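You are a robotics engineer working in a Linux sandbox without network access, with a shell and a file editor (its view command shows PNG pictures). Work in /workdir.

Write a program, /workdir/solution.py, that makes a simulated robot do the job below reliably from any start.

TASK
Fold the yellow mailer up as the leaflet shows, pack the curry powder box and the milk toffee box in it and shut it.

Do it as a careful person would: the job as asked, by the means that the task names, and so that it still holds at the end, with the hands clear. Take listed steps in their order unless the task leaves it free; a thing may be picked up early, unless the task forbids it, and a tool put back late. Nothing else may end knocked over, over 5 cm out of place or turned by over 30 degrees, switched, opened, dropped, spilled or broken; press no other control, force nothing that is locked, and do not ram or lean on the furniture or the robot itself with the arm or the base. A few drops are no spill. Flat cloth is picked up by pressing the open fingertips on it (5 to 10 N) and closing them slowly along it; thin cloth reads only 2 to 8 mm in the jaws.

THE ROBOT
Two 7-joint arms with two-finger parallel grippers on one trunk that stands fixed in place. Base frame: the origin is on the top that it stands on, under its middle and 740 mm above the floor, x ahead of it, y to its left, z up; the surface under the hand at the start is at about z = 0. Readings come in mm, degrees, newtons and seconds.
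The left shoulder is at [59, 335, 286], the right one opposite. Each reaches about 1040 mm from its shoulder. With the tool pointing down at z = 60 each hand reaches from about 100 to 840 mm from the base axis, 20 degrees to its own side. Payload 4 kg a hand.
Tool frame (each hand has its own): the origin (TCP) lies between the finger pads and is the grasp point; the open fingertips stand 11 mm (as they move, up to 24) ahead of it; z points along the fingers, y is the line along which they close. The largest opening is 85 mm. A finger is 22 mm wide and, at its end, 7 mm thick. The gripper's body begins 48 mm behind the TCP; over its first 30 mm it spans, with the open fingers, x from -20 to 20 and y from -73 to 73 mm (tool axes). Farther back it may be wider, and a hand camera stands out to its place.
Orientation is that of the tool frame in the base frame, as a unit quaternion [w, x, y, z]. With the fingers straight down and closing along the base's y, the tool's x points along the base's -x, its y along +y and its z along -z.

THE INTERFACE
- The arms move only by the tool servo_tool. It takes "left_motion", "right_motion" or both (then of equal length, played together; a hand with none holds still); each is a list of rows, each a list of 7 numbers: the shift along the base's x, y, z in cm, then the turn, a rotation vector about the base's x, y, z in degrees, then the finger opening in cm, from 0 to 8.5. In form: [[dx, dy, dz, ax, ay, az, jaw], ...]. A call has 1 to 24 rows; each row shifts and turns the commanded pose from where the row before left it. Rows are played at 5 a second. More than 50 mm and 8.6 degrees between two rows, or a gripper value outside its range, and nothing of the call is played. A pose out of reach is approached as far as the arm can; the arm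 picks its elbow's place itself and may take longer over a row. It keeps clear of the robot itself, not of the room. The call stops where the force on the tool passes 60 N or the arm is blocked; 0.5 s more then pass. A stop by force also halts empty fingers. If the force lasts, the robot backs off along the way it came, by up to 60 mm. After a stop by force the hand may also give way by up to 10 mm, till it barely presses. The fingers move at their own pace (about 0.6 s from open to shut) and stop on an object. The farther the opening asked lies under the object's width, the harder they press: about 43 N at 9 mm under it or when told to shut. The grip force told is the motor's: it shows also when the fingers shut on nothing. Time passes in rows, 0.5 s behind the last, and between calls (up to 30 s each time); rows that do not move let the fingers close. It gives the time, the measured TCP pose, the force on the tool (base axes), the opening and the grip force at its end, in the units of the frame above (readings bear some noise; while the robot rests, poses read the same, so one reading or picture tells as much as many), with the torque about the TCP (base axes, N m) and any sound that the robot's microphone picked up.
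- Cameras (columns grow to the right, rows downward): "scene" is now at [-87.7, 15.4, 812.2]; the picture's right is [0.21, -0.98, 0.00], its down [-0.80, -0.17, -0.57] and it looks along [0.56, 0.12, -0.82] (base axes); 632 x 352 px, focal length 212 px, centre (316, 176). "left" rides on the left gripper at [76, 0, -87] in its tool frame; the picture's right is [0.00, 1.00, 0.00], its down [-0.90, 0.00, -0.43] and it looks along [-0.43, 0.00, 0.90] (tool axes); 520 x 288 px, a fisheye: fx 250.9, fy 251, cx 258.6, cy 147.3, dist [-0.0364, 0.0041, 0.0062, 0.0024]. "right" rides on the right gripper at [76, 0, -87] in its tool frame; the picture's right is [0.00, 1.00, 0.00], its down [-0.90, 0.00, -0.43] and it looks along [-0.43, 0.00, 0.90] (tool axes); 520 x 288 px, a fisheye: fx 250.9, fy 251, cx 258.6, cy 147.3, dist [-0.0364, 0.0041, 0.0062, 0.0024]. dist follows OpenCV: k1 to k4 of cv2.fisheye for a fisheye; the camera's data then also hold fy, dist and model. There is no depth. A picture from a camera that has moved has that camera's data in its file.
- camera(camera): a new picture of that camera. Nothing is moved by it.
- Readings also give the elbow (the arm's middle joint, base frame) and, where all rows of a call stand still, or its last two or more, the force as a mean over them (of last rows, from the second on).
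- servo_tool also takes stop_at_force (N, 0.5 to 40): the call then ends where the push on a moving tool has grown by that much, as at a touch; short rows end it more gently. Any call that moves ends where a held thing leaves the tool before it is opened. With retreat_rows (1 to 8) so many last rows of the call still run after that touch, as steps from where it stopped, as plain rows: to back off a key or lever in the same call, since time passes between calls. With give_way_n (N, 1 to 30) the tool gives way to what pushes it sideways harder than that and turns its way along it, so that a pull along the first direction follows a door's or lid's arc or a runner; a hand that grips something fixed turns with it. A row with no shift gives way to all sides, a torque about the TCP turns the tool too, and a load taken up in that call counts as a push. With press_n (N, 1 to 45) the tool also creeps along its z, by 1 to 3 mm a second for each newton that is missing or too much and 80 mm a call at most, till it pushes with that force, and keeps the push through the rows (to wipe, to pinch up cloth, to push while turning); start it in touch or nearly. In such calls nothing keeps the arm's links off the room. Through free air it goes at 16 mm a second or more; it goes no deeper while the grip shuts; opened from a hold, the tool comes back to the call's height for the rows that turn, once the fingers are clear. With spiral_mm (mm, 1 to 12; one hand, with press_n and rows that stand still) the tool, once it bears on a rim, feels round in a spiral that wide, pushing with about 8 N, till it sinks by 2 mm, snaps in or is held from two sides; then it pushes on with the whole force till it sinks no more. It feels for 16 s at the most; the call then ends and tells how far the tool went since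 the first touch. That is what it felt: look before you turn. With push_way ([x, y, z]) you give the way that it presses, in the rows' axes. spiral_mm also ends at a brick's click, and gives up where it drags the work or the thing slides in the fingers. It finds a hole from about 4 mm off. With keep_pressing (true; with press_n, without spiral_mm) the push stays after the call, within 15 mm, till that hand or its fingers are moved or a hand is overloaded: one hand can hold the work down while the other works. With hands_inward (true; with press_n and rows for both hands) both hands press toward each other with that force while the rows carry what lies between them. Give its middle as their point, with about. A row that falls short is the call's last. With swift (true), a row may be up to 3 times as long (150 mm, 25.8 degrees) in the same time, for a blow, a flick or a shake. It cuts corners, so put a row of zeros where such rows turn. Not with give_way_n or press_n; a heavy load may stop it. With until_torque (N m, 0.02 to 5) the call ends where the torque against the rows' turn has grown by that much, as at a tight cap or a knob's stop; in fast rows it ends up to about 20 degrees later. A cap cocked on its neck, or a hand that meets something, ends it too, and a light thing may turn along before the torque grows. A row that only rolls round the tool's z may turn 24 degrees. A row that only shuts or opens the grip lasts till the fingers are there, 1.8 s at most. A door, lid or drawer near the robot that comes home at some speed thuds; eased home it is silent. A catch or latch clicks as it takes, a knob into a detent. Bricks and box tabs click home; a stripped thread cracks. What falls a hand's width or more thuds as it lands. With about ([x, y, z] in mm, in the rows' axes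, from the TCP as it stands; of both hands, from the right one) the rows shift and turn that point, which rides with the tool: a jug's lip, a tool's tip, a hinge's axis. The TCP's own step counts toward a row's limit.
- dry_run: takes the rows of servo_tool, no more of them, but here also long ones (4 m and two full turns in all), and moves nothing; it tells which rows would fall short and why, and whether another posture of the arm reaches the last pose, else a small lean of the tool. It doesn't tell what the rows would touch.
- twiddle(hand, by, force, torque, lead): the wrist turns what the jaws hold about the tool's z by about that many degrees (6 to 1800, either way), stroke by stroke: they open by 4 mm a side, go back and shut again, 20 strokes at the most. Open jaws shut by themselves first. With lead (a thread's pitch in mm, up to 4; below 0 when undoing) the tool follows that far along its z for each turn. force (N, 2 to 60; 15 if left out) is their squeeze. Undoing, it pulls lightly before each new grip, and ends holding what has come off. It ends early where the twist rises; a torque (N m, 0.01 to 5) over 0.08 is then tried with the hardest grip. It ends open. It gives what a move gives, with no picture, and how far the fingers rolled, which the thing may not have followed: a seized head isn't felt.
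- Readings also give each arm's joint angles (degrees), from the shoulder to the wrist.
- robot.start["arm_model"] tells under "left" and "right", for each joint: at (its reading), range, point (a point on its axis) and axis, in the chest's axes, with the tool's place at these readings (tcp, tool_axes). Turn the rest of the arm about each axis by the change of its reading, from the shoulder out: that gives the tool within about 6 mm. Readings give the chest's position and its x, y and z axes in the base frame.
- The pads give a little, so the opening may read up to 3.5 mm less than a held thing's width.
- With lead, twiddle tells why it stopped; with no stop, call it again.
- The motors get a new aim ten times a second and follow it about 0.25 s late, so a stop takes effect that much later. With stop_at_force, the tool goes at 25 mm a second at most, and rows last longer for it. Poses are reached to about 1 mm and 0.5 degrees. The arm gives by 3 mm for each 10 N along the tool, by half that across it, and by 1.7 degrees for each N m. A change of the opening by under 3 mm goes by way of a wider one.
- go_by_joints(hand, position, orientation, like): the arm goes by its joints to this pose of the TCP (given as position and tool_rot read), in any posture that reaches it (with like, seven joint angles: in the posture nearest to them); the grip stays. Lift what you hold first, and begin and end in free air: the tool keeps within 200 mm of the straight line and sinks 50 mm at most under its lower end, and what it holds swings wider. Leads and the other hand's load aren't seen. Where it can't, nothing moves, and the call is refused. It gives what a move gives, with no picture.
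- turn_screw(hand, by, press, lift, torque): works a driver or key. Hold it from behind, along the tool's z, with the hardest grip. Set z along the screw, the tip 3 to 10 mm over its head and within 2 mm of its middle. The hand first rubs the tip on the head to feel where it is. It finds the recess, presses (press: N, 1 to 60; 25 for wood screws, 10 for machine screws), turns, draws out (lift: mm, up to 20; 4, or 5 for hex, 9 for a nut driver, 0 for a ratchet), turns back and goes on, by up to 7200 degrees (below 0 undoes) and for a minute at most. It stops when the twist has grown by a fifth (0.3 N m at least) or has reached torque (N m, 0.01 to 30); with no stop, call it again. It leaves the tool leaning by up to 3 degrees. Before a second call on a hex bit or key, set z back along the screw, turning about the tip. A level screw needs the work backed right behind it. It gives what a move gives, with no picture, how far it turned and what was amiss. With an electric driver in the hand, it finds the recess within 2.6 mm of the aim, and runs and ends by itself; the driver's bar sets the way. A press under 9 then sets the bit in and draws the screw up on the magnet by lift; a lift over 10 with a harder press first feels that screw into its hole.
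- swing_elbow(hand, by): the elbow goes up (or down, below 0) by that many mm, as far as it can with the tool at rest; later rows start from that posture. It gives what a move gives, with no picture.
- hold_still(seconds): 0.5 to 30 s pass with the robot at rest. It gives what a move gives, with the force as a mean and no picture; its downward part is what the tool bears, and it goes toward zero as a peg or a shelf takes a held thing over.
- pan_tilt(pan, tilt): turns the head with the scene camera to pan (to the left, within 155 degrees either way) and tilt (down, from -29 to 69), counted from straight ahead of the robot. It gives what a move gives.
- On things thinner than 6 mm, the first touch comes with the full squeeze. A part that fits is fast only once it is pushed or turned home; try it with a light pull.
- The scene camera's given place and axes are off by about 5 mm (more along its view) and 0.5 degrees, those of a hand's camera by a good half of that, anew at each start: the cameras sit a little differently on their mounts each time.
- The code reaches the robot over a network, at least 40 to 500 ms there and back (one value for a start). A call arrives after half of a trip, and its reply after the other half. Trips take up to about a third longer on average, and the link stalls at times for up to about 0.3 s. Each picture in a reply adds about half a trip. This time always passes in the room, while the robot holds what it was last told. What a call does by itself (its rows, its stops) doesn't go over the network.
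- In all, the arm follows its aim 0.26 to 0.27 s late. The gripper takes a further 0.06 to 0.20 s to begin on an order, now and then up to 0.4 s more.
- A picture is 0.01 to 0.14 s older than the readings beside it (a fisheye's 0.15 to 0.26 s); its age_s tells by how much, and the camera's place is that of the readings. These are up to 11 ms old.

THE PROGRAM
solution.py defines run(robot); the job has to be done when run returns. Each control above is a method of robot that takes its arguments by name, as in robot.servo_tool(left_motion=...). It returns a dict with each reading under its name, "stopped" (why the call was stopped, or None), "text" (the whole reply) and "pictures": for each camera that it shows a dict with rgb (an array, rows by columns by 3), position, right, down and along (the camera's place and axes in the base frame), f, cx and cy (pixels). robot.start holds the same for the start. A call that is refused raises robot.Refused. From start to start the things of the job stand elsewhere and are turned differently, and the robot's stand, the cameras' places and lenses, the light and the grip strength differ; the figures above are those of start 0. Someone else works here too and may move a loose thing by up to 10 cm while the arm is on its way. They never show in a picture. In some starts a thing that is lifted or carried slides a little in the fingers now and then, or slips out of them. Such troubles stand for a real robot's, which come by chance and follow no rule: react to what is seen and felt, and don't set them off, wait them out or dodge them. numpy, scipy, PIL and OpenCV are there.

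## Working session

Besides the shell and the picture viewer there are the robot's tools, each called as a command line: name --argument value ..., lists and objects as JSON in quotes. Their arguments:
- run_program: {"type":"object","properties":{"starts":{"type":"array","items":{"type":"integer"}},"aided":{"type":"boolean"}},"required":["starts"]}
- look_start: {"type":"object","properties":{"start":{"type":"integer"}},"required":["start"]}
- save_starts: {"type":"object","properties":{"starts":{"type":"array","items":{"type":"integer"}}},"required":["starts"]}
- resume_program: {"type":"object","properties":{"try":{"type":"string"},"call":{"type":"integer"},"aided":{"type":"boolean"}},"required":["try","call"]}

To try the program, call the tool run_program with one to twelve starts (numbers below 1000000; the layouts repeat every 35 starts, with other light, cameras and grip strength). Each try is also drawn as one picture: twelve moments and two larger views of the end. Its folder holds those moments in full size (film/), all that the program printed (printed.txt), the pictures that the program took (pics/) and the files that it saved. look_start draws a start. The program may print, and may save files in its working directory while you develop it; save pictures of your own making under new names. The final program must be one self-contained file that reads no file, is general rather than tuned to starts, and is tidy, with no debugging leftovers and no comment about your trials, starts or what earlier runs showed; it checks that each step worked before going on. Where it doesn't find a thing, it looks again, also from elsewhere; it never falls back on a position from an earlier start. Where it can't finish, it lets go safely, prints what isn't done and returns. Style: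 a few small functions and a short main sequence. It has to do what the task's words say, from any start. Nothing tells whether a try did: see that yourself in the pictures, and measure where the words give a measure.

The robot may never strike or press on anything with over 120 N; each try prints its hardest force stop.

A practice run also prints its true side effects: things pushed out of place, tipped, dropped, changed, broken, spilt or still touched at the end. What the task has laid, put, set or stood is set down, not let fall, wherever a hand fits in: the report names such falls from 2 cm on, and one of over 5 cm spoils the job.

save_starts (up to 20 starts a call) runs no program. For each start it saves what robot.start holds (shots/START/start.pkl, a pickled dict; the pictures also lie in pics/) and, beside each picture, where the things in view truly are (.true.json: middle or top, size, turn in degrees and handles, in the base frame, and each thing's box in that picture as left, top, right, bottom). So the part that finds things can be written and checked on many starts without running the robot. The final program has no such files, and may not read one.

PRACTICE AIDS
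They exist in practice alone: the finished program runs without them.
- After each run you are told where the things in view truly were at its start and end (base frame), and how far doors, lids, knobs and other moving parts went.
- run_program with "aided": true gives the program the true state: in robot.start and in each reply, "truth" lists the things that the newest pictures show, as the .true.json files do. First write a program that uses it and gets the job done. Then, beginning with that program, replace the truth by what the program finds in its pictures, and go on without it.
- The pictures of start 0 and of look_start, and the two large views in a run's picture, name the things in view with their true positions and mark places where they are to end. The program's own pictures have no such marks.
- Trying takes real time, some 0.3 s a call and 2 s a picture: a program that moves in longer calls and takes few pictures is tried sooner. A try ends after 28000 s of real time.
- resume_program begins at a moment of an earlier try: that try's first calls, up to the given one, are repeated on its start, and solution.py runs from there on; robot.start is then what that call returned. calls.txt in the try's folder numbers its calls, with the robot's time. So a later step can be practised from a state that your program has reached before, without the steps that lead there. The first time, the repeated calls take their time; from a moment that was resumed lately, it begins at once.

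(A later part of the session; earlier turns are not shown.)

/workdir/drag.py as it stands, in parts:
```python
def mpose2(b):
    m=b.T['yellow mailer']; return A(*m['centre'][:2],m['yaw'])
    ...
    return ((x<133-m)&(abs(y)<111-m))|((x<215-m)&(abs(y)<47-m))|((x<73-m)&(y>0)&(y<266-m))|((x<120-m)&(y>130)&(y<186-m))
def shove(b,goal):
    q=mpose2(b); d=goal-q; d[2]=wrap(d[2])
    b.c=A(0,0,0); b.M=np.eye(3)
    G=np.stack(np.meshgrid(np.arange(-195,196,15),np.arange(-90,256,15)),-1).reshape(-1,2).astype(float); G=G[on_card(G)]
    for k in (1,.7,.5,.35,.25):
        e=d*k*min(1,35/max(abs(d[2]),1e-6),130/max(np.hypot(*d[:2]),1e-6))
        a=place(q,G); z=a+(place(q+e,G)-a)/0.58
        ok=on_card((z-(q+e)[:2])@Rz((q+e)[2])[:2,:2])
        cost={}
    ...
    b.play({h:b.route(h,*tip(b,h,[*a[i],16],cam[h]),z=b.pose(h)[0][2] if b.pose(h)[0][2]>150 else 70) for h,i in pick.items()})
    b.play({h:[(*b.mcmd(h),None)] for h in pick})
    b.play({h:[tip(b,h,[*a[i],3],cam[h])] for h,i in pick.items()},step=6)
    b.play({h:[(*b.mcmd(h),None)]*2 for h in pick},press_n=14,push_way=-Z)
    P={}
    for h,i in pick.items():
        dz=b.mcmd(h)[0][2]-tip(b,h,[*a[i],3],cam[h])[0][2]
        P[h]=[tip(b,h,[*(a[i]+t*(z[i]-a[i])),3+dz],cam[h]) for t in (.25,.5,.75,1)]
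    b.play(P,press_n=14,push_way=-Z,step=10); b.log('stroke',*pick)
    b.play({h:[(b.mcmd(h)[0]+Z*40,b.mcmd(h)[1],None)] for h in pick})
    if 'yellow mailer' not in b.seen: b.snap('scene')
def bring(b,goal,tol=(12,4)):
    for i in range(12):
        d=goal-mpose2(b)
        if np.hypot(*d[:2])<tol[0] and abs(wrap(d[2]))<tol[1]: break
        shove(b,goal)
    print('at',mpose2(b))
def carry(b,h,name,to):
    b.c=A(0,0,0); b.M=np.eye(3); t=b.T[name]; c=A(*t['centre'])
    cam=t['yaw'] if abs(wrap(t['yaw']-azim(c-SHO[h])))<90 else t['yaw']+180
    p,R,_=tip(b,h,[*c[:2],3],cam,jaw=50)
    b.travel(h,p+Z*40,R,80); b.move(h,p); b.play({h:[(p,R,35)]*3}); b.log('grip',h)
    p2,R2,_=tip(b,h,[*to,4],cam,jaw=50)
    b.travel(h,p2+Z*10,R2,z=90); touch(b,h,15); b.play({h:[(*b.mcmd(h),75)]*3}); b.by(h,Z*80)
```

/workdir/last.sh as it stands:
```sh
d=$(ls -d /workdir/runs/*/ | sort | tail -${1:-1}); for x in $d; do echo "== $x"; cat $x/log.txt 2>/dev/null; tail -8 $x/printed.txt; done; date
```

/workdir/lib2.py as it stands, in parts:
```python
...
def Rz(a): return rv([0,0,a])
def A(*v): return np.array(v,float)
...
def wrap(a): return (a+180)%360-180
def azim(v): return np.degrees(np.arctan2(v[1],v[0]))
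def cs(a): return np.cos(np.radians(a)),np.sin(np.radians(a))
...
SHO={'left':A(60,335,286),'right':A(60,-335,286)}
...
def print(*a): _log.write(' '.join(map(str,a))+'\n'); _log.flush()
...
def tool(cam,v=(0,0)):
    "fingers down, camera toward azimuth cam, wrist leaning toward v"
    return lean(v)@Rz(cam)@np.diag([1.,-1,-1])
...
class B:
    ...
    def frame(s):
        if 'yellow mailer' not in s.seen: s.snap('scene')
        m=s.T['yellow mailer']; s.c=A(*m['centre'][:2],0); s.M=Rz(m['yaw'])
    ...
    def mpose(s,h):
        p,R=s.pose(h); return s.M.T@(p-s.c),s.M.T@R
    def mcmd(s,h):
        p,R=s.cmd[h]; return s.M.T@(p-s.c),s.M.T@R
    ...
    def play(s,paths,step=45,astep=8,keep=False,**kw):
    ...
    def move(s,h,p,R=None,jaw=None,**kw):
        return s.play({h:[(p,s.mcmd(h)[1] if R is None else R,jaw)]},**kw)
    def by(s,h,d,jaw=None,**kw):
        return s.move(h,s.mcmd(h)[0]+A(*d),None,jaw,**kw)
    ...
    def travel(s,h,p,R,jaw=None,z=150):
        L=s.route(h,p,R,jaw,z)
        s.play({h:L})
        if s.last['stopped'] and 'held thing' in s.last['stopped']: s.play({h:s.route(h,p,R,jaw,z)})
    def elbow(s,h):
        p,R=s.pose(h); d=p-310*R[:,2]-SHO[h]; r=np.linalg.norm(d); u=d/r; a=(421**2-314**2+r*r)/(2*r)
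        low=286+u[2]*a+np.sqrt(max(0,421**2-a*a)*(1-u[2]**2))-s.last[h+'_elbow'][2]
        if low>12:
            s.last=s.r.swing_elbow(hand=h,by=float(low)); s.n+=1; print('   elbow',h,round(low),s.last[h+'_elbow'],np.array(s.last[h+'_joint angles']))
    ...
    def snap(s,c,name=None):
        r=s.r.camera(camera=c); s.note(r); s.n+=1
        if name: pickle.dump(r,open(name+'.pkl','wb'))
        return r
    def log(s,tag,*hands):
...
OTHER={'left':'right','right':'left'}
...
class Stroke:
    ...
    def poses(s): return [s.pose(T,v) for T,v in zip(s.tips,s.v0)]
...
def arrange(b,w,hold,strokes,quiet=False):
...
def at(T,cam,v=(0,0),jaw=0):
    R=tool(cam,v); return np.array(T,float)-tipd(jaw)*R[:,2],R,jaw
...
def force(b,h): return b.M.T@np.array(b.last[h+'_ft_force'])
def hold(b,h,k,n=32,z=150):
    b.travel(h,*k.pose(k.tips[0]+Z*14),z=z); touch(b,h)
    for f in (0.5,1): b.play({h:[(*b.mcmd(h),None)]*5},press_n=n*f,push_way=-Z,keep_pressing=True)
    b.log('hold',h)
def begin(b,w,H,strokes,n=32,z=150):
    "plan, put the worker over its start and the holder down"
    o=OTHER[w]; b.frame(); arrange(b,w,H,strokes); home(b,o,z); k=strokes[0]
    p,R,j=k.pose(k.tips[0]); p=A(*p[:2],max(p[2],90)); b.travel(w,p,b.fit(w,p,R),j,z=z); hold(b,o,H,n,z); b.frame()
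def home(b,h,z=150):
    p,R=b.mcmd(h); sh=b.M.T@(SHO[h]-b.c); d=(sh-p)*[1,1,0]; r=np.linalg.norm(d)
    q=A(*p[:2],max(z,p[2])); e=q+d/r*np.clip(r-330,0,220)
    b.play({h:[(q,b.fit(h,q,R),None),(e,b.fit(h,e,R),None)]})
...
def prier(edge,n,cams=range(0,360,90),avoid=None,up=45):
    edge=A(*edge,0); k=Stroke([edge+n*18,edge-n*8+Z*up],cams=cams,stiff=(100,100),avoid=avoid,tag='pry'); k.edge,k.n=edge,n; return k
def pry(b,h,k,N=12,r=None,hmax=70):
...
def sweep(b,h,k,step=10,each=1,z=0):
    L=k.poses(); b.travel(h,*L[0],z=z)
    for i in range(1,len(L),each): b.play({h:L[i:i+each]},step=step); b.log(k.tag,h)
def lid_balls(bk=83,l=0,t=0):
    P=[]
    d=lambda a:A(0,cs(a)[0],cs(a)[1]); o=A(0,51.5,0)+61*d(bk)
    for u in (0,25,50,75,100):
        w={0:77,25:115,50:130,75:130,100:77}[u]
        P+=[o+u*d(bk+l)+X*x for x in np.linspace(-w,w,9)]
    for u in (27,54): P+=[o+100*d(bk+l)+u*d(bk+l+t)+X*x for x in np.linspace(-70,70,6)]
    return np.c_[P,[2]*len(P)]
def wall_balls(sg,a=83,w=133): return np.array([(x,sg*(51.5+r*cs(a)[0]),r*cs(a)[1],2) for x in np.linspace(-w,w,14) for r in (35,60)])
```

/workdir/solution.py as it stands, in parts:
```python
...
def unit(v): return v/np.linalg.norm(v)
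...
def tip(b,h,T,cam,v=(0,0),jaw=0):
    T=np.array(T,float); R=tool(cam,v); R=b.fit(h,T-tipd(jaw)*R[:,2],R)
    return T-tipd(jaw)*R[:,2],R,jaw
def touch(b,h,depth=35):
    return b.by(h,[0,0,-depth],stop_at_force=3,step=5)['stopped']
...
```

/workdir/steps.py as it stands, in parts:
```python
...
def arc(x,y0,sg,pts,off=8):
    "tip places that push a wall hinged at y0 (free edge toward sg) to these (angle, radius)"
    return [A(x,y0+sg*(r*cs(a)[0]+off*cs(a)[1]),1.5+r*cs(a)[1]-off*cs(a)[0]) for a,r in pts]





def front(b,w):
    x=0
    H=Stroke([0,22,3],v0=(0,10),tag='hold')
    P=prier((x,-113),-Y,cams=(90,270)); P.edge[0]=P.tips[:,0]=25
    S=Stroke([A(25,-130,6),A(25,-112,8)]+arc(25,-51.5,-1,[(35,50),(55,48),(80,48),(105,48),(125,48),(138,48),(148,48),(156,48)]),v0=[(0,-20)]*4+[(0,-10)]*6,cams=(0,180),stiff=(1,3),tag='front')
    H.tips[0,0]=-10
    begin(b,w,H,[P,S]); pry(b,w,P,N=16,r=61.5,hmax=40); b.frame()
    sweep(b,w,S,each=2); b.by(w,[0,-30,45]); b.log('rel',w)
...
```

View /workdir/runs/031_start12/film.png

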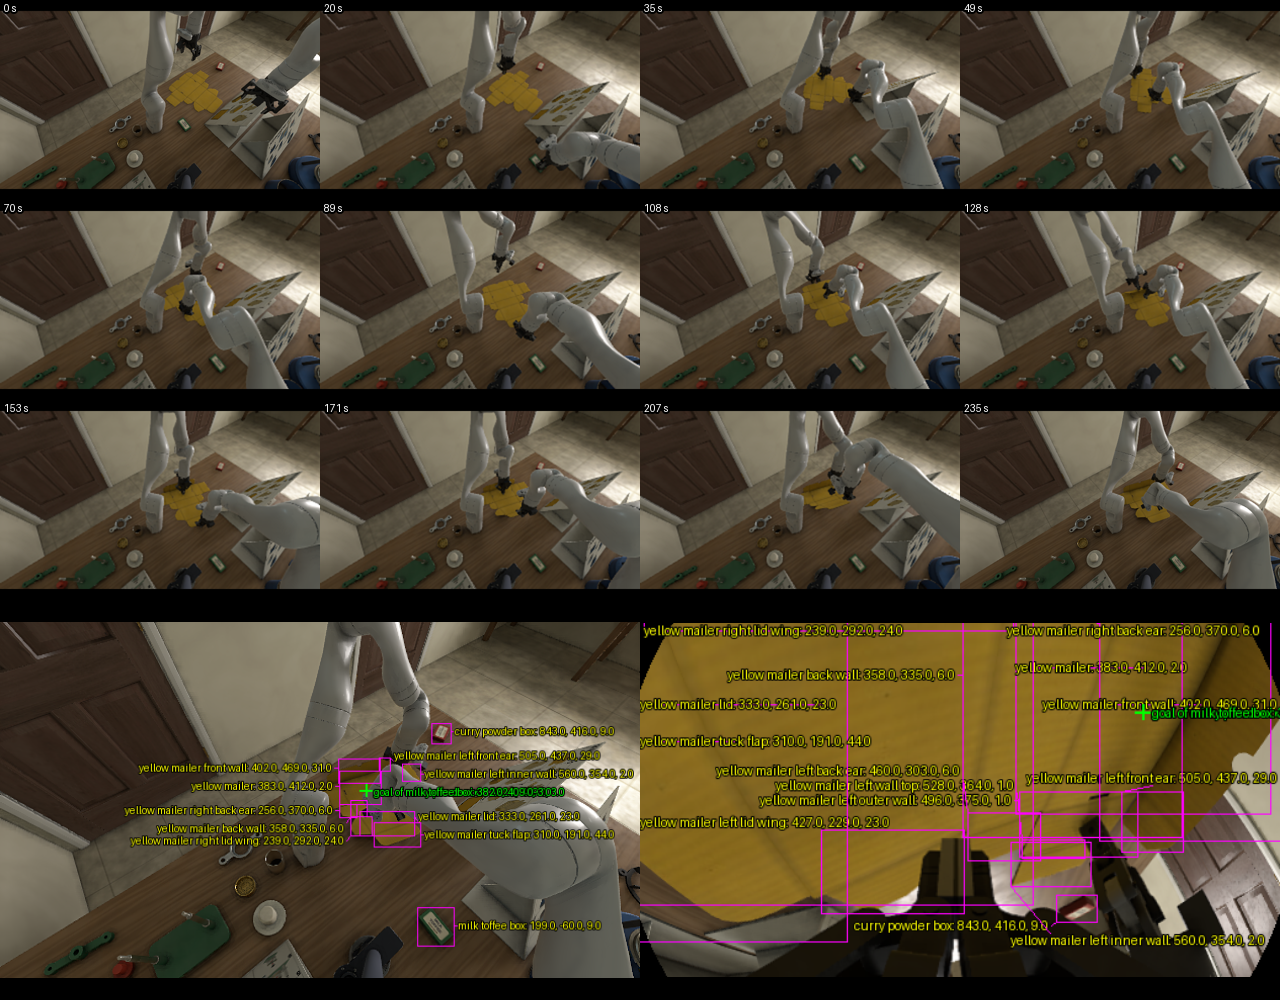

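```bash
cd /workdir; ls runs | tail -8; ./last.sh | cut -c1-150 | head -120; ls start0/pics v | head -60
```

```text
024_start12
025_start12
026_start12
027_start12
028_start12
029_start12
030_start12
031_start12
== /workdir/runs/031_start12/
stroke [ 401.  405. -170.] -> [ 380.  410. -200.] {'left': (array([474., 509.]), array([511., 431.])), 'right': (array([479., 221.]), array([266., 205
  6   43.3 stroke     L[511.8 433.5  26.7] f[-2.8  4.6 13.2] j0.0 g26 R[272.4 205.5  24. ] f[ 5.5  0.4 11.8] j0.1 g29 |  | m[434. 437.   2.] yaw-136
stroke [ 434.  437. -136.] -> [ 404.5  422.2 -171. ] {'left': (array([436., 564.]), array([510., 497.])), 'right': (array([400., 321.]), array([245., 
 12   56.0 stroke     L[509.4 500.3  26.7] f[-5.4  4.1 13.5] j0.0 g26 R[254.4 364.5  26.8] f[ 6.5 -2.1 13. ] j0.1 g26 |  | m[427. 421.   2.] yaw-156
stroke [ 426.  421. -156.] -> [ 389.4  412.2 -191. ] {'left': (array([472., 540.]), array([512., 443.])), 'right': (array([467., 292.]), array([263., 
 18   69.6 stroke     L[512.  446.   26.6] f[-2.9  4.9 13.6] j0.0 g26 R[271.9 279.3  26.5] f[ 7.1  0.8 14. ] j0.1 g26 |  | m[402. 390.   2.] yaw171
stroke [402. 390. 171.] -> [380. 410. 160.] {'left': (array([520., 462.]), array([502., 456.])), 'right': (array([334., 249.]), array([252., 310.]))}
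 24   78.7 stroke     L[507.1 456.9  26.5] f[ 2.8  0.6 12.1] j0.0 g26 R[257.9 310.2  26.7] f[ 5.5 -3.8 13.7] j0.1 g26 |  | m[381. 408.   2.] yaw161
at [379. 408. 161.]
 26   79.8 STATION    |  | m[0. 0. 2.] yaw161
   st hold r cam 135 lean [-5.  5.] bad 0 other=34
   st pry l cam 90 lean [0. 0.] bad 0 other=34
   st front l cam 180 lean [20.  0.] bad 0 other=25
 33  100.1 hold       R[-6.3 28.5 28. ] f[ 1.2 12.7 31.7] j0.1 g26 |  | m[-0.9 -3.5  2. ] yaw161
 36  103.5 touch      L[  29.8 -129.9   24.1] f[ 0.1 -0.7  0.6] j0.0 g29 |  | m[0. 0. 2.] yaw161
 41  108.3 edge       L[  30.9 -122.7   24.4] f[  1.8 -16.6  -0.7] j0.0 g26 |  | m[0. 0. 2.] yaw161
 48  114.7 pry        L[  30.7 -106.2   66.5] f[  3.7 -14.9   9.3] j0.0 g26 | F=44 | m[0. 0. 2.] yaw162
 49  115.6 rel        L[  32.  -121.4   69.3] f[-0.9 -0.5  0.2] j0.0 g29 | F=17 | m[0. 0. 2.] yaw162
 51  122.8 front      L[  33.8 -117.    49.4] f[  2.7 -15.8   8.9] j0.0 g29 | F=39 | m[ 0.3 -1.   2. ] yaw162
 52  124.6 front      L[ 33.  -72.2  69.6] f[ 0.2 -2.7 -1.8] j0.0 g29 | F=86 | m[ 0.3 -1.   2. ] yaw162
 53  126.3 front      L[ 33.4 -36.5  68.7] f[-0.4 -3.8  0.6] j0.0 g29 | F=122 | m[ 0.3 -1.   2. ] yaw162
 54  127.6 front      L[ 33.  -24.   60.2] f[ 0.1 -6.3  4.3] j0.0 g29 | F=139 rfe=-7 lfe=-7 | m[ 0.3 -1.   2. ] yaw162
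 55  128.5 front      L[ 33.1 -20.9  56.2] f[ 2.1 -8.  11.2] j0.0 g29 | F=144 rfe=-19 lfe=-19 | m[ 0.3 -1.   2. ] yaw162
 56  129.8 rel        L[ 33.3 -44.9  96.1] f[ 0.2  0.3 -0.2] j0.0 g29 | F=75 rfe=-6 lfe=-6 | m[ 0.3 -1.   2. ] yaw162
 56  129.8 FRONT      | F=75 rfe=-6 lfe=-6 | m[ 0.3 -1.   2. ] yaw162
   st hold l cam 270 lean [ 0. -5.] bad 0 other=36
   st pry r cam 270 lean [0. 0.] bad 0 room=2
   st scoop r cam 0 lean [10.  0.] bad 0 room=25
   st pull r cam 0 lean [0. 5.] bad 0 other=33
 63  148.4 hold       L[-1.5  2.4 28.5] f[ 2.4  2.1 30.7] j0.0 g26 | F=74 lfe=-6 rfe=-6 | m[-0.3  1.   2. ] yaw162
 66  152.1 touch      R[ -0.5 284.3  24. ] f[ 0.5 -0.2  0.9] j0.1 g29 | F=74 lfe=-6 rfe=-6 | m[0. 0. 2.] yaw162
 70  155.9 edge       R[ -0.2 277.4  24.1] f[ 0.1 14.1 10. ] j0.1 g26 | F=74 lfe=-6 rfe=-6 | m[0. 0. 2.] yaw162
 86  170.5 pry        R[ -0.9 247.2 112.7] f[ 0.3 10.1  5.3] j0.1 g26 | Tk=11 F=74 lfe=-6 rfe=-6 Lid=32 | m[-0.3 -2.2  2. ] yaw162
 87  171.6 rel        R[ -0.1 267.6 119.6] f[ 0.8  0.2 -0.4] j0.1 g29 | F=74 Tk=1 lfe=-6 rfe=-6 Lid=8 | m[-0.3 -2.2  2. ] yaw162
 89  177.0 scoop      R[  4.4 231.7  56.6] f[0.6 2.2 0.2] j51.0 g1 | Tk=1 F=74 Lid=17 B=2 lfe=-6 rfe=-6 | m[0. 0. 2.] yaw162
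 90  179.5 scoop      R[  3.5 170.3 131. ] f[0.  1.2 0.8] j51.0 g1 | Tk=5 F=74 Lid=34 B=17 lfe=-6 rfe=-6 | m[0. 0. 2.] yaw162
 91  181.0 pinch      R[  3.  181.1 125.8] f[0.3 0.2 0.4] j3.4 g30 | Tk=11 F=74 Lid=36 B=17 lfe=-6 rfe=-6 | m[0. 0. 2.] yaw162
 92  182.1 pull44 162 R[  3.  177.1 133.1] f[-2.2 -1.6 -3.4] j3.4 g31 | Tk=10 F=74 Lid=32 B=24 lfe=-6 rfe=-6 | m[0. 0. 2.] yaw162
 93  183.4 pull47 164 R[  2.9 172.6 139.1] f[-1.9 -2.  -3.2] j3.4 g31 | Tk=8 F=74 Lid=29 B=28 lfe=-6 rfe=-6 | m[0. 0. 2.] yaw162
 94  184.5 pull50 166 R[  3.  168.  144.7] f[-1.2 -2.8 -5. ] j3.4 g31 | Tk=7 F=74 B=33 Lid=26 lfe=-6 rfe=-6 | m[0. 0. 2.] yaw162
 95  185.6 pull53 168 R[  3.2 162.1 151.3] f[-2.9 -4.1 -6.9] j3.4 g31 | Tk=6 F=74 B=38 Lid=21 lfe=-6 rfe=-6 | m[-0.3  1.   2. ] yaw162
 96  186.8 pull56 169 R[  3.  156.5 156.2] f[-2.4 -5.6 -8.9] j3.4 g31 | Tk=4 F=74 B=42 Lid=19 lfe=-6 rfe=-6 | m[-0.3  1.   2. ] yaw162
 97  188.1 pull62 170 R[  2.7 143.4 164.8] f[-3.5 -3.5 -9.9] j3.4 g31 | Tk=-1 F=74 B=49 Lid=18 lfe=-6 rfe=-6 | m[-0.3  1.   2. ] yaw162
 98  189.5 pull68 171 R[  2.8 127.9 173.1] f[-2.7 -1.3 -7.7] j3.4 g31 | Tk=-6 F=74 B=56 Lid=16 lfe=-6 rfe=-6 | m[-0.3  1.   2. ] yaw162
 99  190.6 pull71 173 R[  2.7 121.1 176.5] f[ -3.7  -2.9 -13.4] j3.4 g31 | Tk=-7 F=74 B=61 Lid=13 lfe=-6 rfe=-6 | m[-0.3  1.   2. ] yaw162
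100  192.0 pull77 173 R[  2.4 101.2 183.2] f[ -4.5  -1.3 -12.6] j3.3 g31 | Tk=-7 F=74 B=68 Lid=12 lfe=-6 rfe=-6 | m[-0.3  1.   2. ] yaw162
101  193.3 pull83 173 R[  2.4  81.2 187.5] f[ -3.7   1.2 -10.6] j3.3 g31 | Tk=-7 B=74 F=74 Lid=12 lfe=-6 rfe=-6 | m[-0.3  1.   2. ] yaw162
   >> right hand out of reach, approached as far as the arm can: row 3 (row 3: joint 4 at its end (1 is at the shoulder); short by 5.0 mm and 1.0 degr
102  194.6 pull89 174 R[  2.6  66.4 189.2] f[-4.8  1.3 -8.3] j3.3 g30 | Tk=-7 B=78 F=74 Lid=13 lfe=-6 rfe=-6 | m[-0.3  1.   2. ] yaw162
105  200.3 rel        R[  3.3 188.8 242.6] f[ 0.6 -1.2  0.2] j30.0 g0 | F=74 B=32 Tk=1 lfe=-6 rfe=-6 Lid=14 | m[-0.3  1.   2. ] yaw162
105  200.3 PULLED     | F=74 B=32 Tk=1 lfe=-6 rfe=-6 Lid=14 | m[-0.3  1.   2. ] yaw162
   st hold l cam 135 lean [30.  5.] bad 0 other=14 card=15
   st back r cam 0 lean [25.  0.] bad 9 other=21 room=15
110  214.8 hold       L[-120.    -7.    26.2] f[ 8.4  2.9 31.3] j0.0 g26 | lt=1 lfe=-6 Tk=1 F=74 B=32 Lid=14 rfe=-6 | m[-1.  -0.3  2. ] yaw162
112  220.5 back       R[-27.2 151.4  32.9] f[-0.4 -0.1  1.2] j0.0 g29 | Lid=6 lt=1 lfe=-6 Tk=1 F=74 | m[0. 0. 2.] yaw162
113  222.6 back       R[-25.8 126.4  37.9] f[-0.2 -0.4  1.3] j0.0 g29 | lt=1 Lid=8 lfe=-6 B=7 Tk=1 F=74 | m[0. 0. 2.] yaw162
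114  224.1 back       R[-26.   97.9  54.7] f[-0.1 -0.3 -0.5] j0.0 g29 | lt=1 lfe=-6 B=8 Lid=8 F=74 Tk=1 | m[0. 0. 2.] yaw162
115  225.2 back       R[-25.2  86.7  62.7] f[-0.6  0.1  0. ] j0.0 g29 | lt=1 lfe=-6 B=8 Lid=8 F=74 Tk=1 | m[0. 0. 2.] yaw162
116  226.3 back       R[-26.2  71.5  68.3] f[-0.1 -0.4  0.3] j0.0 g29 | lt=1 lfe=-6 B=8 Lid=8 F=74 Tk=1 | m[0. 0. 2.] yaw162
117  227.7 back       R[-26.1  50.6  69.2] f[ 0.2  0.6 -0.3] j0.0 g29 | lt=1 lfe=-6 B=8 F=74 Lid=8 | m[0. 0. 2.] yaw162
118  228.8 back       R[-25.   36.1  61.8] f[ 0.5 -0.5  0.6] j0.0 g29 | lt=1 lfe=-6 B=8 F=74 Lid=8 rfe=-6 | m[0. 0. 2.] yaw162
119  229.7 back       R[-25.4  29.   58.1] f[ 0.1 -0.1  0.6] j0.0 g29 | lt=1 lfe=-6 B=8 F=74 Lid=8 rfe=-6 | m[0. 0. 2.] yaw162
120  230.6 back       R[-25.5  23.4  52.5] f[-0.9 -0.3  0.3] j0.0 g29 | lt=1 lfe=-6 B=8 F=74 Lid=8 rfe=-6 | m[0. 0. 2.] yaw162
121  231.5 back       R[-26.   18.8  48.2] f[0.2 0.4 0.2] j0.0 g29 | lt=1 lfe=-6 B=8 F=74 Lid=8 rfe=-6 | m[0. 0. 2.] yaw162
123  234.6 rel        R[-27.2 139.   68.5] f[ 0.2 -0.3 -0.1] j0.0 g28 | lt=1 lfe=-6 Lid=8 B=8 Tk=1 F=74 | m[0. 0. 2.] yaw162
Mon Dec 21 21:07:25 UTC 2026
start0/pics:
000_left.json
000_left.png
000_right.json
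000_right.png
000_scene.json
000_scene.png

v:
a.png
b.png
```

```bash
cd /workdir; cat >> steps.py <<'EOF'
def slide(b,h,goals,x=0):
    "pinch the front wall and slide the blank through these poses"
    b.frame(); home(b,OTHER[h],120); c0,M0=b.c.copy(),b.M.copy(); y0=azim(M0[:,0])
    sh=M0.T@(SHO[h]-c0); p=A(x,-56,34); turn=wrap(goals[-1][2]-y0)
    cam=min((0,180),key=lambda c:abs(wrap(c+turn/2-azim(p-sh))))
    R=tool(cam); b.travel(h,p+Z*60,R,50,z=100); b.move(h,p); b.play({h:[(p,R,0)]*4}); b.log('pinch',h)
    L=[]; q=A(*c0[:2],y0)
    for g in goals:
        d=g-q; d[2]=wrap(d[2]); n=int(max(np.hypot(*d[:2])/20,abs(d[2])/5))+1
        for t in np.arange(1,n+1)/n:
            e=q+t*d; L.append((M0.T@(A(*e[:2],0)+Rz(e[2])@p-c0),Rz(e[2]-y0)@R,0))
        q=q+d
    b.play({h:L}); b.play({h:[(*b.mcmd(h),50)]*3}); b.by(h,Z*70); b.frame(); b.log('slid',h); print(mpose2(b))
def back(b,w,s):
    x=0
    H=Stroke([s*55,8,3],avoid=np.r_[lid_balls(80,15),wall_balls(-1,75)],v0=(0,-5),tag='hold')
    P=prier((x,266),Y,cams=(90,270),up=85)
    S=Stroke([A(x,y-23,z+10) for y,z in [(280,6),(262,6),(246,28),(222,65),(185,103)]],v0=(0,25),cams=(0,180),jaw=50,stiff=(2,100),tag='scoop')
    U=Stroke([A(x,170,120),A(x,62,172)],v0=[(0,25),(0,10)],cams=(0,180),tag='pull')
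    begin(b,w,H,[P,S,U]); pry(b,w,P,hmax=85); b.frame()
    sweep(b,w,S,step=12,each=4); R=b.mcmd(w)[1]
    b.play({w:[(b.mcmd(w)[0]+A(0,11,-5),R,0)]*4}); b.log('pinch',w)
    O=A(x,51.5,1.5); T=b.mpose(w)[0]+24*R[:,2]-O; r=np.hypot(*T[1:]); a=np.degrees(np.arctan2(T[2],T[1]))
    for i in range(30):
        u=A(0,*cs(a)); t=-force(b,w)@u
        r+=np.clip((13-t)/3,-2,4 if t<3 else 2); a+=3 if t<8 else 6
        if a>93: break
        if r>210: raise SystemExit
        b.play({w:[at(O+r*A(0,*cs(a)),S.cam,(S.v[0],min(25,90-a+8)))]},step=8)
    b.log(f'pull{a:.0f} {r:.0f}',w)
    b.play({w:[(*b.mcmd(w),30)]*2}); b.by(w,[0,20,45]); b.log('rel',w)
def back2(b,w,s):
    H=Stroke([s*122,-10,3],avoid=np.r_[lid_balls(145,10),lid_balls(115,20),lid_balls(85,20),wall_balls(-1)],v0=(s*25,0),tag='hold')
    x=s*35
    S=Stroke([A(x,y,z) for y,z in [(270,215),(280,100),(250,14),(140,14),(115,20)]]+arc(x,51.5,1,[(55,48),(70,48),(90,48),(110,48),(125,48),(135,48),(143,48),(149,48)]),v0=[(0,10),(0,15)]+[(0,25)]*6+[(0,15)]*5,cams=(90,0,180),stiff=(1,3),tag='back')
    b.frame(); arrange(b,w,H,[S]); b.travel(w,*S.poses()[0],z=200); hold(b,OTHER[w],H,z=100); b.frame()
    sweep(b,w,S); b.by(w,[0,40,15]); b.by(w,[0,90,10]); b.log('rel',w)
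EOF
cat > mk.sh <<'EOF'
cd /workdir; cat lib2.py drag.py steps.py > solution.py; cat >> solution.py
EOF
chmod +x mk.sh; ./mk.sh <<'EOF'
def run(robot):
    b=B(robot); b.snap('scene'); b.frame()
    slide(b,'left',[A(385,445,175),A(385,445,-140),A(380,400,-110)]); b.elbow('left'); b.elbow('right')
    back(b,'left',1); b.log('PULLED'); back2(b,'left',1); b.log('BACK')
EOF
```

```text
(no output)
```

resume_program --try "031_start12" --call 70 --aided true

```text
start 12: the program ran to its end; ended at 147 s after 9 calls; force stops 1, the hardest at 60 N; side effects: none; picture: runs/032_start12/film.png
truly, at the start (base frame, mm): yellow mailer middle [466.0, 427.0, 2.0], turned -174.0 degrees; curry powder box middle [843.0, 416.0, 9.0], turned 21.0 degrees; yellow mailer inside top [466.0, 423.0, 3.0], turned -174.0 degrees; milk toffee box middle [213.0, 219.0, 9.0], turned -95.0 degrees; leaflet middle [530.0, 46.0, 133.0], turned 180.0 degrees; yellow mailer front wall middle [457.0, 509.0, 2.0], turned to 0.0 degrees (shut 90.0, open 0.0); yellow mailer right front ear middle [350.0, 496.0, 2.0], turned to -0.0 degrees (shut 90.0, open 0.0); yellow mailer right outer wall middle [348.0, 414.0, 2.0], turned to -0.0 degrees (shut 90.0, open 0.0); yellow mailer right wall top middle [314.0, 411.0, 2.0], turned to -0.0 degrees (shut 90.0, open 0.0); yellow mailer back wall middle [475.0, 346.0, 2.0], turned to -0.0 degrees (shut 90.0, open 0.0); yellow mailer right back ear middle [368.0, 336.0, 2.0], turned to 0.0 degrees (shut 90.0, open 0.0); yellow mailer right inner wall middle [281.0, 407.0, 2.0], turned to -0.0 degrees (shut 90.0, open 0.0); yellow mailer left front ear middle [564.0, 519.0, 2.0], turned to -0.0 degrees (shut 90.0,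 open 0.0); yellow mailer left outer wall middle [584.0, 440.0, 2.0], turned to -0.0 degrees (shut 90.0, open 0.0); yellow mailer left back ear middle [581.0, 359.0, 2.0], turned to 0.0 degrees (shut 90.0, open 0.0); yellow mailer left wall top middle [618.0, 444.0, 2.0], turned to -0.0 degrees (shut 90.0, open 0.0)
truly, at the end (base frame, mm): yellow mailer middle [376.0, 403.0, 2.0], turned 164.0 degrees; curry powder box middle [843.0, 416.0, 9.0], turned 21.0 degrees; yellow mailer inside top [375.0, 400.0, 3.0], turned 164.0 degrees; milk toffee box middle [199.0, -60.0, 9.0], turned -95.0 degrees; yellow mailer tuck flap middle [310.0, 174.0, 2.0], turned to 0.5 degrees (shut 90.0, open 0.0); yellow mailer right outer wall middle [262.0, 436.0, 2.0], turned to 0.0 degrees (shut 90.0, open 0.0); yellow mailer front wall middle [399.0, 482.0, 2.0], turned to 0.3 degrees (shut 90.0, open 0.0); yellow mailer right front ear middle [295.0, 511.0, 2.0], turned to 0.1 degrees (shut 90.0, open 0.0); yellow mailer back wall middle [353.0, 324.0, 2.0], turned to 0.0 degrees (shut 90.0, open 0.0); yellow mailer lid middle [331.0, 247.0, 2.0], turned to -0.0 degrees (shut 90.0, open 0.0); yellow mailer right back ear middle [251.0, 356.0, 2.0], turned to 0.2 degrees (shut 90.0, open 0.0); yellow mailer right wall top middle [229.0, 446.0, 2.0], turned to -0.1 degrees (shut 90.0, open 0.0); yellow mailer right lid wing middle [236.0, 275.0, 2.0], turned to 0.0 degrees (shut 90.0, open 0.0); yellow mailer right inner wall middle [198.0, 455.0, 2.0], turned to 0.1 degrees (shut 90.0, open 0.0); yellow mailer left lid wing middle [426.0, 220.0, 2.0], turned to 0.3 degrees (shut 90.0, open 0.0); yellow mailer left outer wall middle [491.0, 370.0, 2.0], turned to -0.0 degrees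 (shut 90.0, open 0.0)
truly, parts that move: yellow mailer front wall turns from 90 (shut) to 0 (open) degrees: 0 at the start, 0 to 0.3 on the way, 0.3 at the end; yellow mailer right front ear turns from 90 (shut) to 0 (open) degrees: -0 at the start, -0 to 0.1 on the way, 0.1 at the end; yellow mailer right outer wall turns from 90 (shut) to 0 (open) degrees: -0 at the start, -0.1 to 0.1 on the way, 0 at the end; yellow mailer right wall top turns from 90 (shut) to 0 (open) degrees: -0 at the start, -0.3 to 0.1 on the way, -0.1 at the end; yellow mailer back wall turns from 90 (shut) to 0 (open) degrees: -0 at the start, -0 to 0.1 on the way, 0 at the end; yellow mailer right back ear turns from 90 (shut) to 0 (open) degrees: 0 at the start, 0 to 0.2 on the way, 0.2 at the end; yellow mailer right inner wall turns from 90 (shut) to 0 (open) degrees: -0 at the start, -0 to 0.4 on the way, 0.1 at the end; yellow mailer left front ear turns from 90 (shut) to 0 (open) degrees: -0 at the start, -0.1 to 0.1 on the way, 0 at the end
```

```bash
cd /workdir; ./last.sh | cut -c1-150 | head -70
```

```text
== /workdir/runs/032_start12/
  5  137.9 pinch      L[  0.4 -56.3  33.3] f[ 0.7 -0.1  0.1] j0.2 g28 |  | m[0. 0. 2.] yaw164
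  8  145.5 slid       L[ 50.9  -3.7 104.5] f[-0.1  0.2  0.1] j50.9 g0 |  | m[0. 0. 2.] yaw164
[376. 403. 164.]
   elbow right 13 [119.3, -81.8, 619.8] [ 78.1  37.   26.3  98.1 -40.1  39.5 -92.5]
   st hold r cam 0 lean [20. 15.] bad 27 other=-14 card=12
   st pry l cam 90 lean [0. 0.] bad 0 other=0 room=-7
   st scoop l cam 0 lean [5. 0.] bad 1 other=5 room=7
   st pull l cam 180 lean [ 10. -10.] bad 0 other=26
NO ROOM
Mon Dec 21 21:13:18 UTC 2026
```

```bash
cd /workdir; cut -c1-110 runs/031_start12/calls.txt | sed -n '1,4p;12,24p;38,50p;68,72p'; echo; cut -c1-110 runs/032_start12/calls.txt | sed -n '1,4p;12,24p;38,50p;68,72p'; ls runs/032_start12 runs/031_start12
```

```text
1 5.0 s servo_tool
2 6.0 s servo_tool
3 7.7 s servo_tool
4 10.7 s servo_tool
12 25.1 s servo_tool
13 28.9 s servo_tool
14 29.9 s servo_tool
15 30.1 s camera
16 34.4 s servo_tool
17 35.3 s servo_tool
18 36.7 s servo_tool
19 37.8 s servo_tool
20 43.3 s servo_tool
21 44.4 s servo_tool
22 47.3 s servo_tool
23 49.0 s servo_tool
24 50.3 s servo_tool
38 78.7 s servo_tool
39 79.8 s servo_tool
40 79.9 s camera
41 83.1 s servo_tool
42 88.7 s servo_tool
43 91.3 s servo_tool
44 95.4 s servo_tool
45 96.7 s servo_tool
46 98.3 s servo_tool
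47 100.1 s servo_tool
48 101.6 s servo_tool
49 102.6 s servo_tool
50 103.5 s servo_tool
68 127.6 s servo_tool
69 128.5 s servo_tool
70 129.8 s servo_tool
71 132.2 s servo_tool
72 137.7 s servo_tool

1 5.0 s servo_tool
2 6.0 s servo_tool
3 7.7 s servo_tool
4 10.7 s servo_tool
12 25.1 s servo_tool
13 28.9 s servo_tool
14 29.9 s servo_tool
15 30.1 s camera
16 34.4 s servo_tool
17 35.3 s servo_tool
18 36.7 s servo_tool
19 37.8 s servo_tool
20 43.3 s servo_tool
21 44.2 s servo_tool
22 47.2 s servo_tool
23 48.9 s servo_tool
24 50.1 s servo_tool
38 78.5 s servo_tool
39 79.6 s servo_tool
40 79.8 s camera
41 83.1 s servo_tool
42 88.8 s servo_tool
43 91.3 s servo_tool
44 95.6 s servo_tool
45 96.7 s servo_tool
46 98.4 s servo_tool
47 100.2 s servo_tool
48 101.8 s servo_tool
49 102.8 s servo_tool
50 103.7 s servo_tool
68 127.5 s servo_tool
69 128.3 s servo_tool
70 129.4 s servo_tool
71 129.6 s camera
72 133.0 s servo_tool
runs/031_start12:
calls.txt
film
film.png
log.txt
pics
printed.txt
solution.py

runs/032_start12:
calls.txt
film
film.png
log.txt
pics
printed.txt
solution.py
```

```bash
cd /workdir; sed -i "s/    print('stroke',q,'->'.*$//; s/; b.log('stroke',\*pick)//" drag.py; ./mk.sh <<'EOF'
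def run(robot):
    b=B(robot); b.snap('scene'); bring(b,A(380,410,160)); b.snap('scene'); b.frame(); b.log('STATION'); b.elbow('left'); b.elbow('right')
    front(b,'left'); b.log('FRONT')
    slide(b,'left',[A(385,445,175),A(385,445,-140),A(380,400,-110)]); b.elbow('left'); b.elbow('right')
    back(b,'left',1); b.log('PULLED'); back2(b,'left',1); b.log('BACK')
EOF
```

```text
(no output)
```

resume_program --try "021_start12" --call 14 --aided true

```text
start 12: the program ran to its end; ended at 56 s after 13 calls; force stops 0; side effects: parcel right inner is still touched; parcel left side is still touched; picture: runs/033_start12/film.png
truly, at the start (base frame, mm): yellow mailer middle [466.0, 427.0, 2.0], turned -174.0 degrees; curry powder box middle [843.0, 416.0, 9.0], turned 21.0 degrees; yellow mailer inside top [466.0, 423.0, 3.0], turned -174.0 degrees; milk toffee box middle [213.0, 219.0, 9.0], turned -95.0 degrees; leaflet middle [530.0, 46.0, 133.0], turned 180.0 degrees; yellow mailer front wall middle [457.0, 509.0, 2.0], turned to 0.0 degrees (shut 90.0, open 0.0); yellow mailer right front ear middle [350.0, 496.0, 2.0], turned to -0.0 degrees (shut 90.0, open 0.0); yellow mailer right outer wall middle [348.0, 414.0, 2.0], turned to -0.0 degrees (shut 90.0, open 0.0); yellow mailer right wall top middle [314.0, 411.0, 2.0], turned to -0.0 degrees (shut 90.0, open 0.0); yellow mailer back wall middle [475.0, 346.0, 2.0], turned to -0.0 degrees (shut 90.0, open 0.0); yellow mailer right back ear middle [368.0, 336.0, 2.0], turned to 0.0 degrees (shut 90.0, open 0.0); yellow mailer right inner wall middle [281.0, 407.0, 2.0], turned to -0.0 degrees (shut 90.0, open 0.0); yellow mailer left front ear middle [564.0, 519.0, 2.0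], turned to -0.0 degrees (shut 90.0, open 0.0); yellow mailer left outer wall middle [584.0, 440.0, 2.0], turned to -0.0 degrees (shut 90.0, open 0.0); yellow mailer left back ear middle [581.0, 359.0, 2.0], turned to 0.0 degrees (shut 90.0, open 0.0); yellow mailer left wall top middle [618.0, 444.0, 2.0], turned to -0.0 degrees (shut 90.0, open 0.0)
truly, at the end (base frame, mm): yellow mailer middle [421.0, 415.0, 2.0], turned -162.0 degrees; curry powder box middle [843.0, 416.0, 9.0], turned 21.0 degrees; yellow mailer inside top [423.0, 412.0, 3.0], turned -162.0 degrees; milk toffee box middle [199.0, -60.0, 9.0], turned -95.0 degrees; yellow mailer left outer wall middle [535.0, 452.0, 2.0], turned to 0.0 degrees (shut 90.0, open 0.0); yellow mailer right inner wall middle [244.0, 359.0, 2.0], turned to 0.5 degrees (shut 90.0, open 0.0); yellow mailer right wall top middle [276.0, 369.0, 2.0], turned to -0.4 degrees (shut 90.0, open 0.0); yellow mailer left wall top middle [567.0, 462.0, 2.0], turned to 0.4 degrees (shut 90.0, open 0.0); yellow mailer left front ear middle [499.0, 525.0, 2.0], turned to 0.1 degrees (shut 90.0, open 0.0); yellow mailer right outer wall middle [308.0, 379.0, 2.0], turned to -0.1 degrees (shut 90.0, open 0.0); yellow mailer left inner wall middle [598.0, 472.0, 2.0], turned to 0.0 degrees (shut 90.0, open 0.0); yellow mailer right front ear middle [294.0, 459.0, 2.0], turned to 0.3 degrees (shut 90.0, open 0.0); yellow mailer left back ear middle [548.0, 371.0, 2.0], turned to 0.1 degrees (shut 90.0, open 0.0); yellow mailer right back ear middle [344.0, 306.0, 2.0], turned to 0.1 degrees (shut 90.0, open 0.0); yellow mailer front wall middle [397.0, 493.0, 2.0], turned to 0.1 degrees (shut 90.0, open 0.0); yellow mailer back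 wall middle [446.0, 337.0, 2.0], turned to -0.0 degrees (shut 90.0, open 0.0)
truly, parts that move: yellow mailer front wall turns from 90 (shut) to 0 (open) degrees: 0 at the start, 0 to 0.1 on the way, 0.1 at the end; yellow mailer right front ear turns from 90 (shut) to 0 (open) degrees: -0 at the start, -0 to 0.3 on the way, 0.3 at the end; yellow mailer right outer wall turns from 90 (shut) to 0 (open) degrees: -0 at the start, -0.1 to -0 on the way, -0.1 at the end; yellow mailer right wall top turns from 90 (shut) to 0 (open) degrees: -0 at the start, -0.4 to 0.1 on the way, -0.4 at the end; yellow mailer back wall turns from 90 (shut) to 0 (open) degrees: -0 at the start, -0 to 0.1 on the way, -0 at the end; yellow mailer right back ear turns from 90 (shut) to 0 (open) degrees: 0 at the start, 0 to 0.1 on the way, 0.1 at the end; yellow mailer right inner wall turns from 90 (shut) to 0 (open) degrees: -0 at the start, -0 to 0.5 on the way, 0.5 at the end; yellow mailer left front ear turns from 90 (shut) to 0 (open) degrees: -0 at the start, -0.1 to 0.1 on the way, 0.1 at the end
```

```bash
cd /workdir; ./last.sh | cut -c1-150 | tail -n +13 | head -70
```

```text
(no output)
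```

```bash
cd /workdir; ./last.sh | cut -c1-250 | head -30; sed -n 22,32p drag.py | cut -c1-150
```

```text
== /workdir/runs/033_start12/
   >> the left upper arm leant on something, up to 14 N
   >> right hand out of reach, approached as far as the arm can: row 1 (row 1: the arm would meet the other arm; short by 16.0 mm and 0.0 degrees)
   >> the left upper arm leant on something, up to 15 N
   >> stopped in row 1 (left hand): the arm was blocked (arm near the other arm); the commanded pose is now the measured one
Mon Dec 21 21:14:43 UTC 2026
        C=np.where((sep>170)&(side>60),cost['left'][:,None]+cost['right'][None]-0.2*np.minimum(sep,280),np.inf)
        if np.isfinite(C.min()) and abs(d[2])>3:
            i,j=np.unravel_index(C.argmin(),C.shape); pick={'left':i,'right':j}; break
    else:
        e=d*min(1,130/np.hypot(*d[:2])); e[2]=0; a=place(q,G); z=a+e[:2]/0.58
        ok=on_card((z-(q+e)[:2])@Rz(q[2])[:2,:2]); h=min(SHO,key=lambda h:np.hypot(*(q[:2]-SHO[h][:2])))
        r=np.stack([np.hypot(*(P-SHO[h][:2]).T) for P in (a,z)])
        pick={h:np.where(ok,np.maximum(0,np.maximum(270-r.min(0),r.max(0)-700))+0.1*np.hypot(*(G-[0,30]).T),np.inf).argmin()}
    cam={h:azim(a[i]-SHO[h][:2])+(60 if h=='left' else -60) for h,i in pick.items()}

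    b.play({h:b.route(h,*tip(b,h,[*a[i],16],cam[h]),z=b.pose(h)[0][2] if b.pose(h)[0][2]>150 else 70) for h,i in pick.items()})
```

```bash
cd /workdir; python - <<'EOF'
s=open('drag.py').read()
i=s.index('def shove'); j=s.index('def carry')
s=s[:i]+'''def shove(b,h,goal):
    b.frame(); e=b.M.T@(A(*goal[:2],0)-b.c); u=unit(e)
    room=min(75/max(abs(u[0]),1e-3),95/max(abs(u[1]),1e-3))*2
    L=min(np.linalg.norm(e)/0.58,room/0.45); a=A(0,10,0)-u*L*0.21; z=a+u*L
    cam=azim(a-b.M.T@(SHO[h]-b.c))+(60 if h=='left' else -60)
    b.travel(h,*tip(b,h,a+Z*14,cam),z=60); touch(b,h)
    b.play({h:[(*b.mcmd(h),None)]*2},press_n=12,push_way=-Z)
    dz=b.mcmd(h)[0][2]-tip(b,h,a,cam)[0][2]
    b.play({h:[tip(b,h,a+t*(z-a)+Z*dz,cam) for t in (.25,.5,.75,1)]},press_n=12,push_way=-Z,step=max(10,L/20)); b.log(f'stroke{L:.0f}',h)
    b.by(h,Z*40)
def bring(b,h,goal,tol=10):
    for i in range(8):
        if np.hypot(*(goal-mpose2(b))[:2])<tol: break
        shove(b,h,goal)
    print('at',mpose2(b))
'''+s[j:]
open('drag.py','w').write(s)
EOF
./mk.sh <<'EOF'
def run(robot):
    b=B(robot); carry(b,'right','milk toffee box',(200,-60)); bring(b,'left',A(370,425,0)); b.snap('scene'); b.frame(); b.log('STATION'); b.elbow('left'); b.elbow('right')
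    front(b,'left'); b.log('FRONT')
    slide(b,'left',[A(385,445,-174),A(385,445,-140),A(380,400,-110)]); b.elbow('left'); b.elbow('right')
    back(b,'left',1); b.log('PULLED'); back2(b,'left',1); b.log('BACK')
EOF
grep -n "def run" -A4 runs/021_start12/solution.py | cut -c1-250
```

```text
274:def run(robot):
275-    b=B(robot)
276-    carry(b,'right','milk toffee box',(200,-60))
277-    b.elbow('right')
278-    b.travel('left',*tip(b,'left',[415,466,150],60)); b.elbow('left')
```

run_program --starts '[12]' --aided true

```text
start 12: the program ran to its end; ended at 202 s after 117 calls; force stops 0; side effects: parcel right side is still touched; picture: runs/034_start12/film.png
truly, at the start (base frame, mm): yellow mailer middle [466.0, 427.0, 2.0], turned -174.0 degrees; curry powder box middle [843.0, 416.0, 9.0], turned 21.0 degrees; yellow mailer inside top [466.0, 423.0, 3.0], turned -174.0 degrees; milk toffee box middle [213.0, 219.0, 9.0], turned -95.0 degrees; leaflet middle [530.0, 46.0, 133.0], turned 180.0 degrees; yellow mailer front wall middle [457.0, 509.0, 2.0], turned to 0.0 degrees (shut 90.0, open 0.0); yellow mailer right front ear middle [350.0, 496.0, 2.0], turned to -0.0 degrees (shut 90.0, open 0.0); yellow mailer right outer wall middle [348.0, 414.0, 2.0], turned to -0.0 degrees (shut 90.0, open 0.0); yellow mailer right wall top middle [314.0, 411.0, 2.0], turned to -0.0 degrees (shut 90.0, open 0.0); yellow mailer back wall middle [475.0, 346.0, 2.0], turned to -0.0 degrees (shut 90.0, open 0.0); yellow mailer right back ear middle [368.0, 336.0, 2.0], turned to 0.0 degrees (shut 90.0, open 0.0); yellow mailer right inner wall middle [281.0, 407.0, 2.0], turned to -0.0 degrees (shut 90.0, open 0.0); yellow mailer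 left front ear middle [564.0, 519.0, 2.0], turned to -0.0 degrees (shut 90.0, open 0.0); yellow mailer left outer wall middle [584.0, 440.0, 2.0], turned to -0.0 degrees (shut 90.0, open 0.0); yellow mailer left back ear middle [581.0, 359.0, 2.0], turned to 0.0 degrees (shut 90.0, open 0.0); yellow mailer left wall top middle [618.0, 444.0, 2.0], turned to -0.0 degrees (shut 90.0, open 0.0)
truly, at the end (base frame, mm): yellow mailer middle [377.0, 417.0, 2.0], turned -108.0 degrees; curry powder box middle [843.0, 416.0, 9.0], turned 21.0 degrees; yellow mailer inside top [380.0, 416.0, 3.0], turned -108.0 degrees; milk toffee box middle [199.0, -59.0, 9.0], turned -95.0 degrees; yellow mailer right outer wall middle [340.0, 304.0, 1.0], turned to -0.1 degrees (shut 90.0, open 0.0); yellow mailer right wall top middle [329.0, 271.0, 1.0], turned to 1.3 degrees (shut 90.0, open 0.0); yellow mailer right front ear middle [285.0, 333.0, 29.0], turned to -5.0 degrees (shut 90.0, open 0.0); yellow mailer right inner wall middle [319.0, 240.0, 2.0], turned to 0.0 degrees (shut 90.0, open 0.0); yellow mailer right back ear middle [403.0, 295.0, 29.0], turned to -1.1 degrees (shut 90.0, open 0.0); yellow mailer lid middle [450.0, 393.0, 108.0], turned to 16.2 degrees (shut 90.0, open 0.0); yellow mailer right lid wing middle [419.0, 298.0, 108.0], turned to 0.1 degrees (shut 90.0, open 0.0); yellow mailer back wall middle [436.0, 397.0, 30.0], turned to 69.1 degrees (shut 90.0, open 0.0); yellow mailer tuck flap middle [456.0, 391.0, 185.0], turned to 0.9 degrees (shut 90.0, open 0.0); yellow mailer front wall middle [320.0, 435.0, 31.0], turned to 74.0 degrees (shut 90.0, open 0.0); yellow mailer left lid wing middle [481.0, 487.0, 108.0], turned to 0.1 degrees (shut 90.0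, open 0.0); yellow mailer left back ear middle [469.0, 500.0, 29.0], turned to -1.1 degrees (shut 90.0, open 0.0)
truly, parts that move: yellow mailer front wall turns from 90 (shut) to 0 (open) degrees: 0 at the start, 0 to 143.4 on the way, 74 at the end; yellow mailer right front ear turns from 90 (shut) to 0 (open) degrees: -0 at the start, -17.2 to -0 on the way, -5 at the end; yellow mailer right outer wall turns from 90 (shut) to 0 (open) degrees: -0 at the start, -0.1 to 2.6 on the way, -0.1 at the end; yellow mailer right wall top turns from 90 (shut) to 0 (open) degrees: -0 at the start, -0 to 1.3 on the way, 1.3 at the end; yellow mailer back wall turns from 90 (shut) to 0 (open) degrees: -0 at the start, -0 to 137.2 on the way, 69.1 at the end; yellow mailer right back ear turns from 90 (shut) to 0 (open) degrees: 0 at the start, -2.8 to 0.1 on the way, -1.1 at the end; yellow mailer right inner wall turns from 90 (shut) to 0 (open) degrees: -0 at the start, -0 to -0 on the way, 0 at the end; yellow mailer left front ear turns from 90 (shut) to 0 (open) degrees: -0 at the start, -17.2 to -0 on the way, -5 at the end
```

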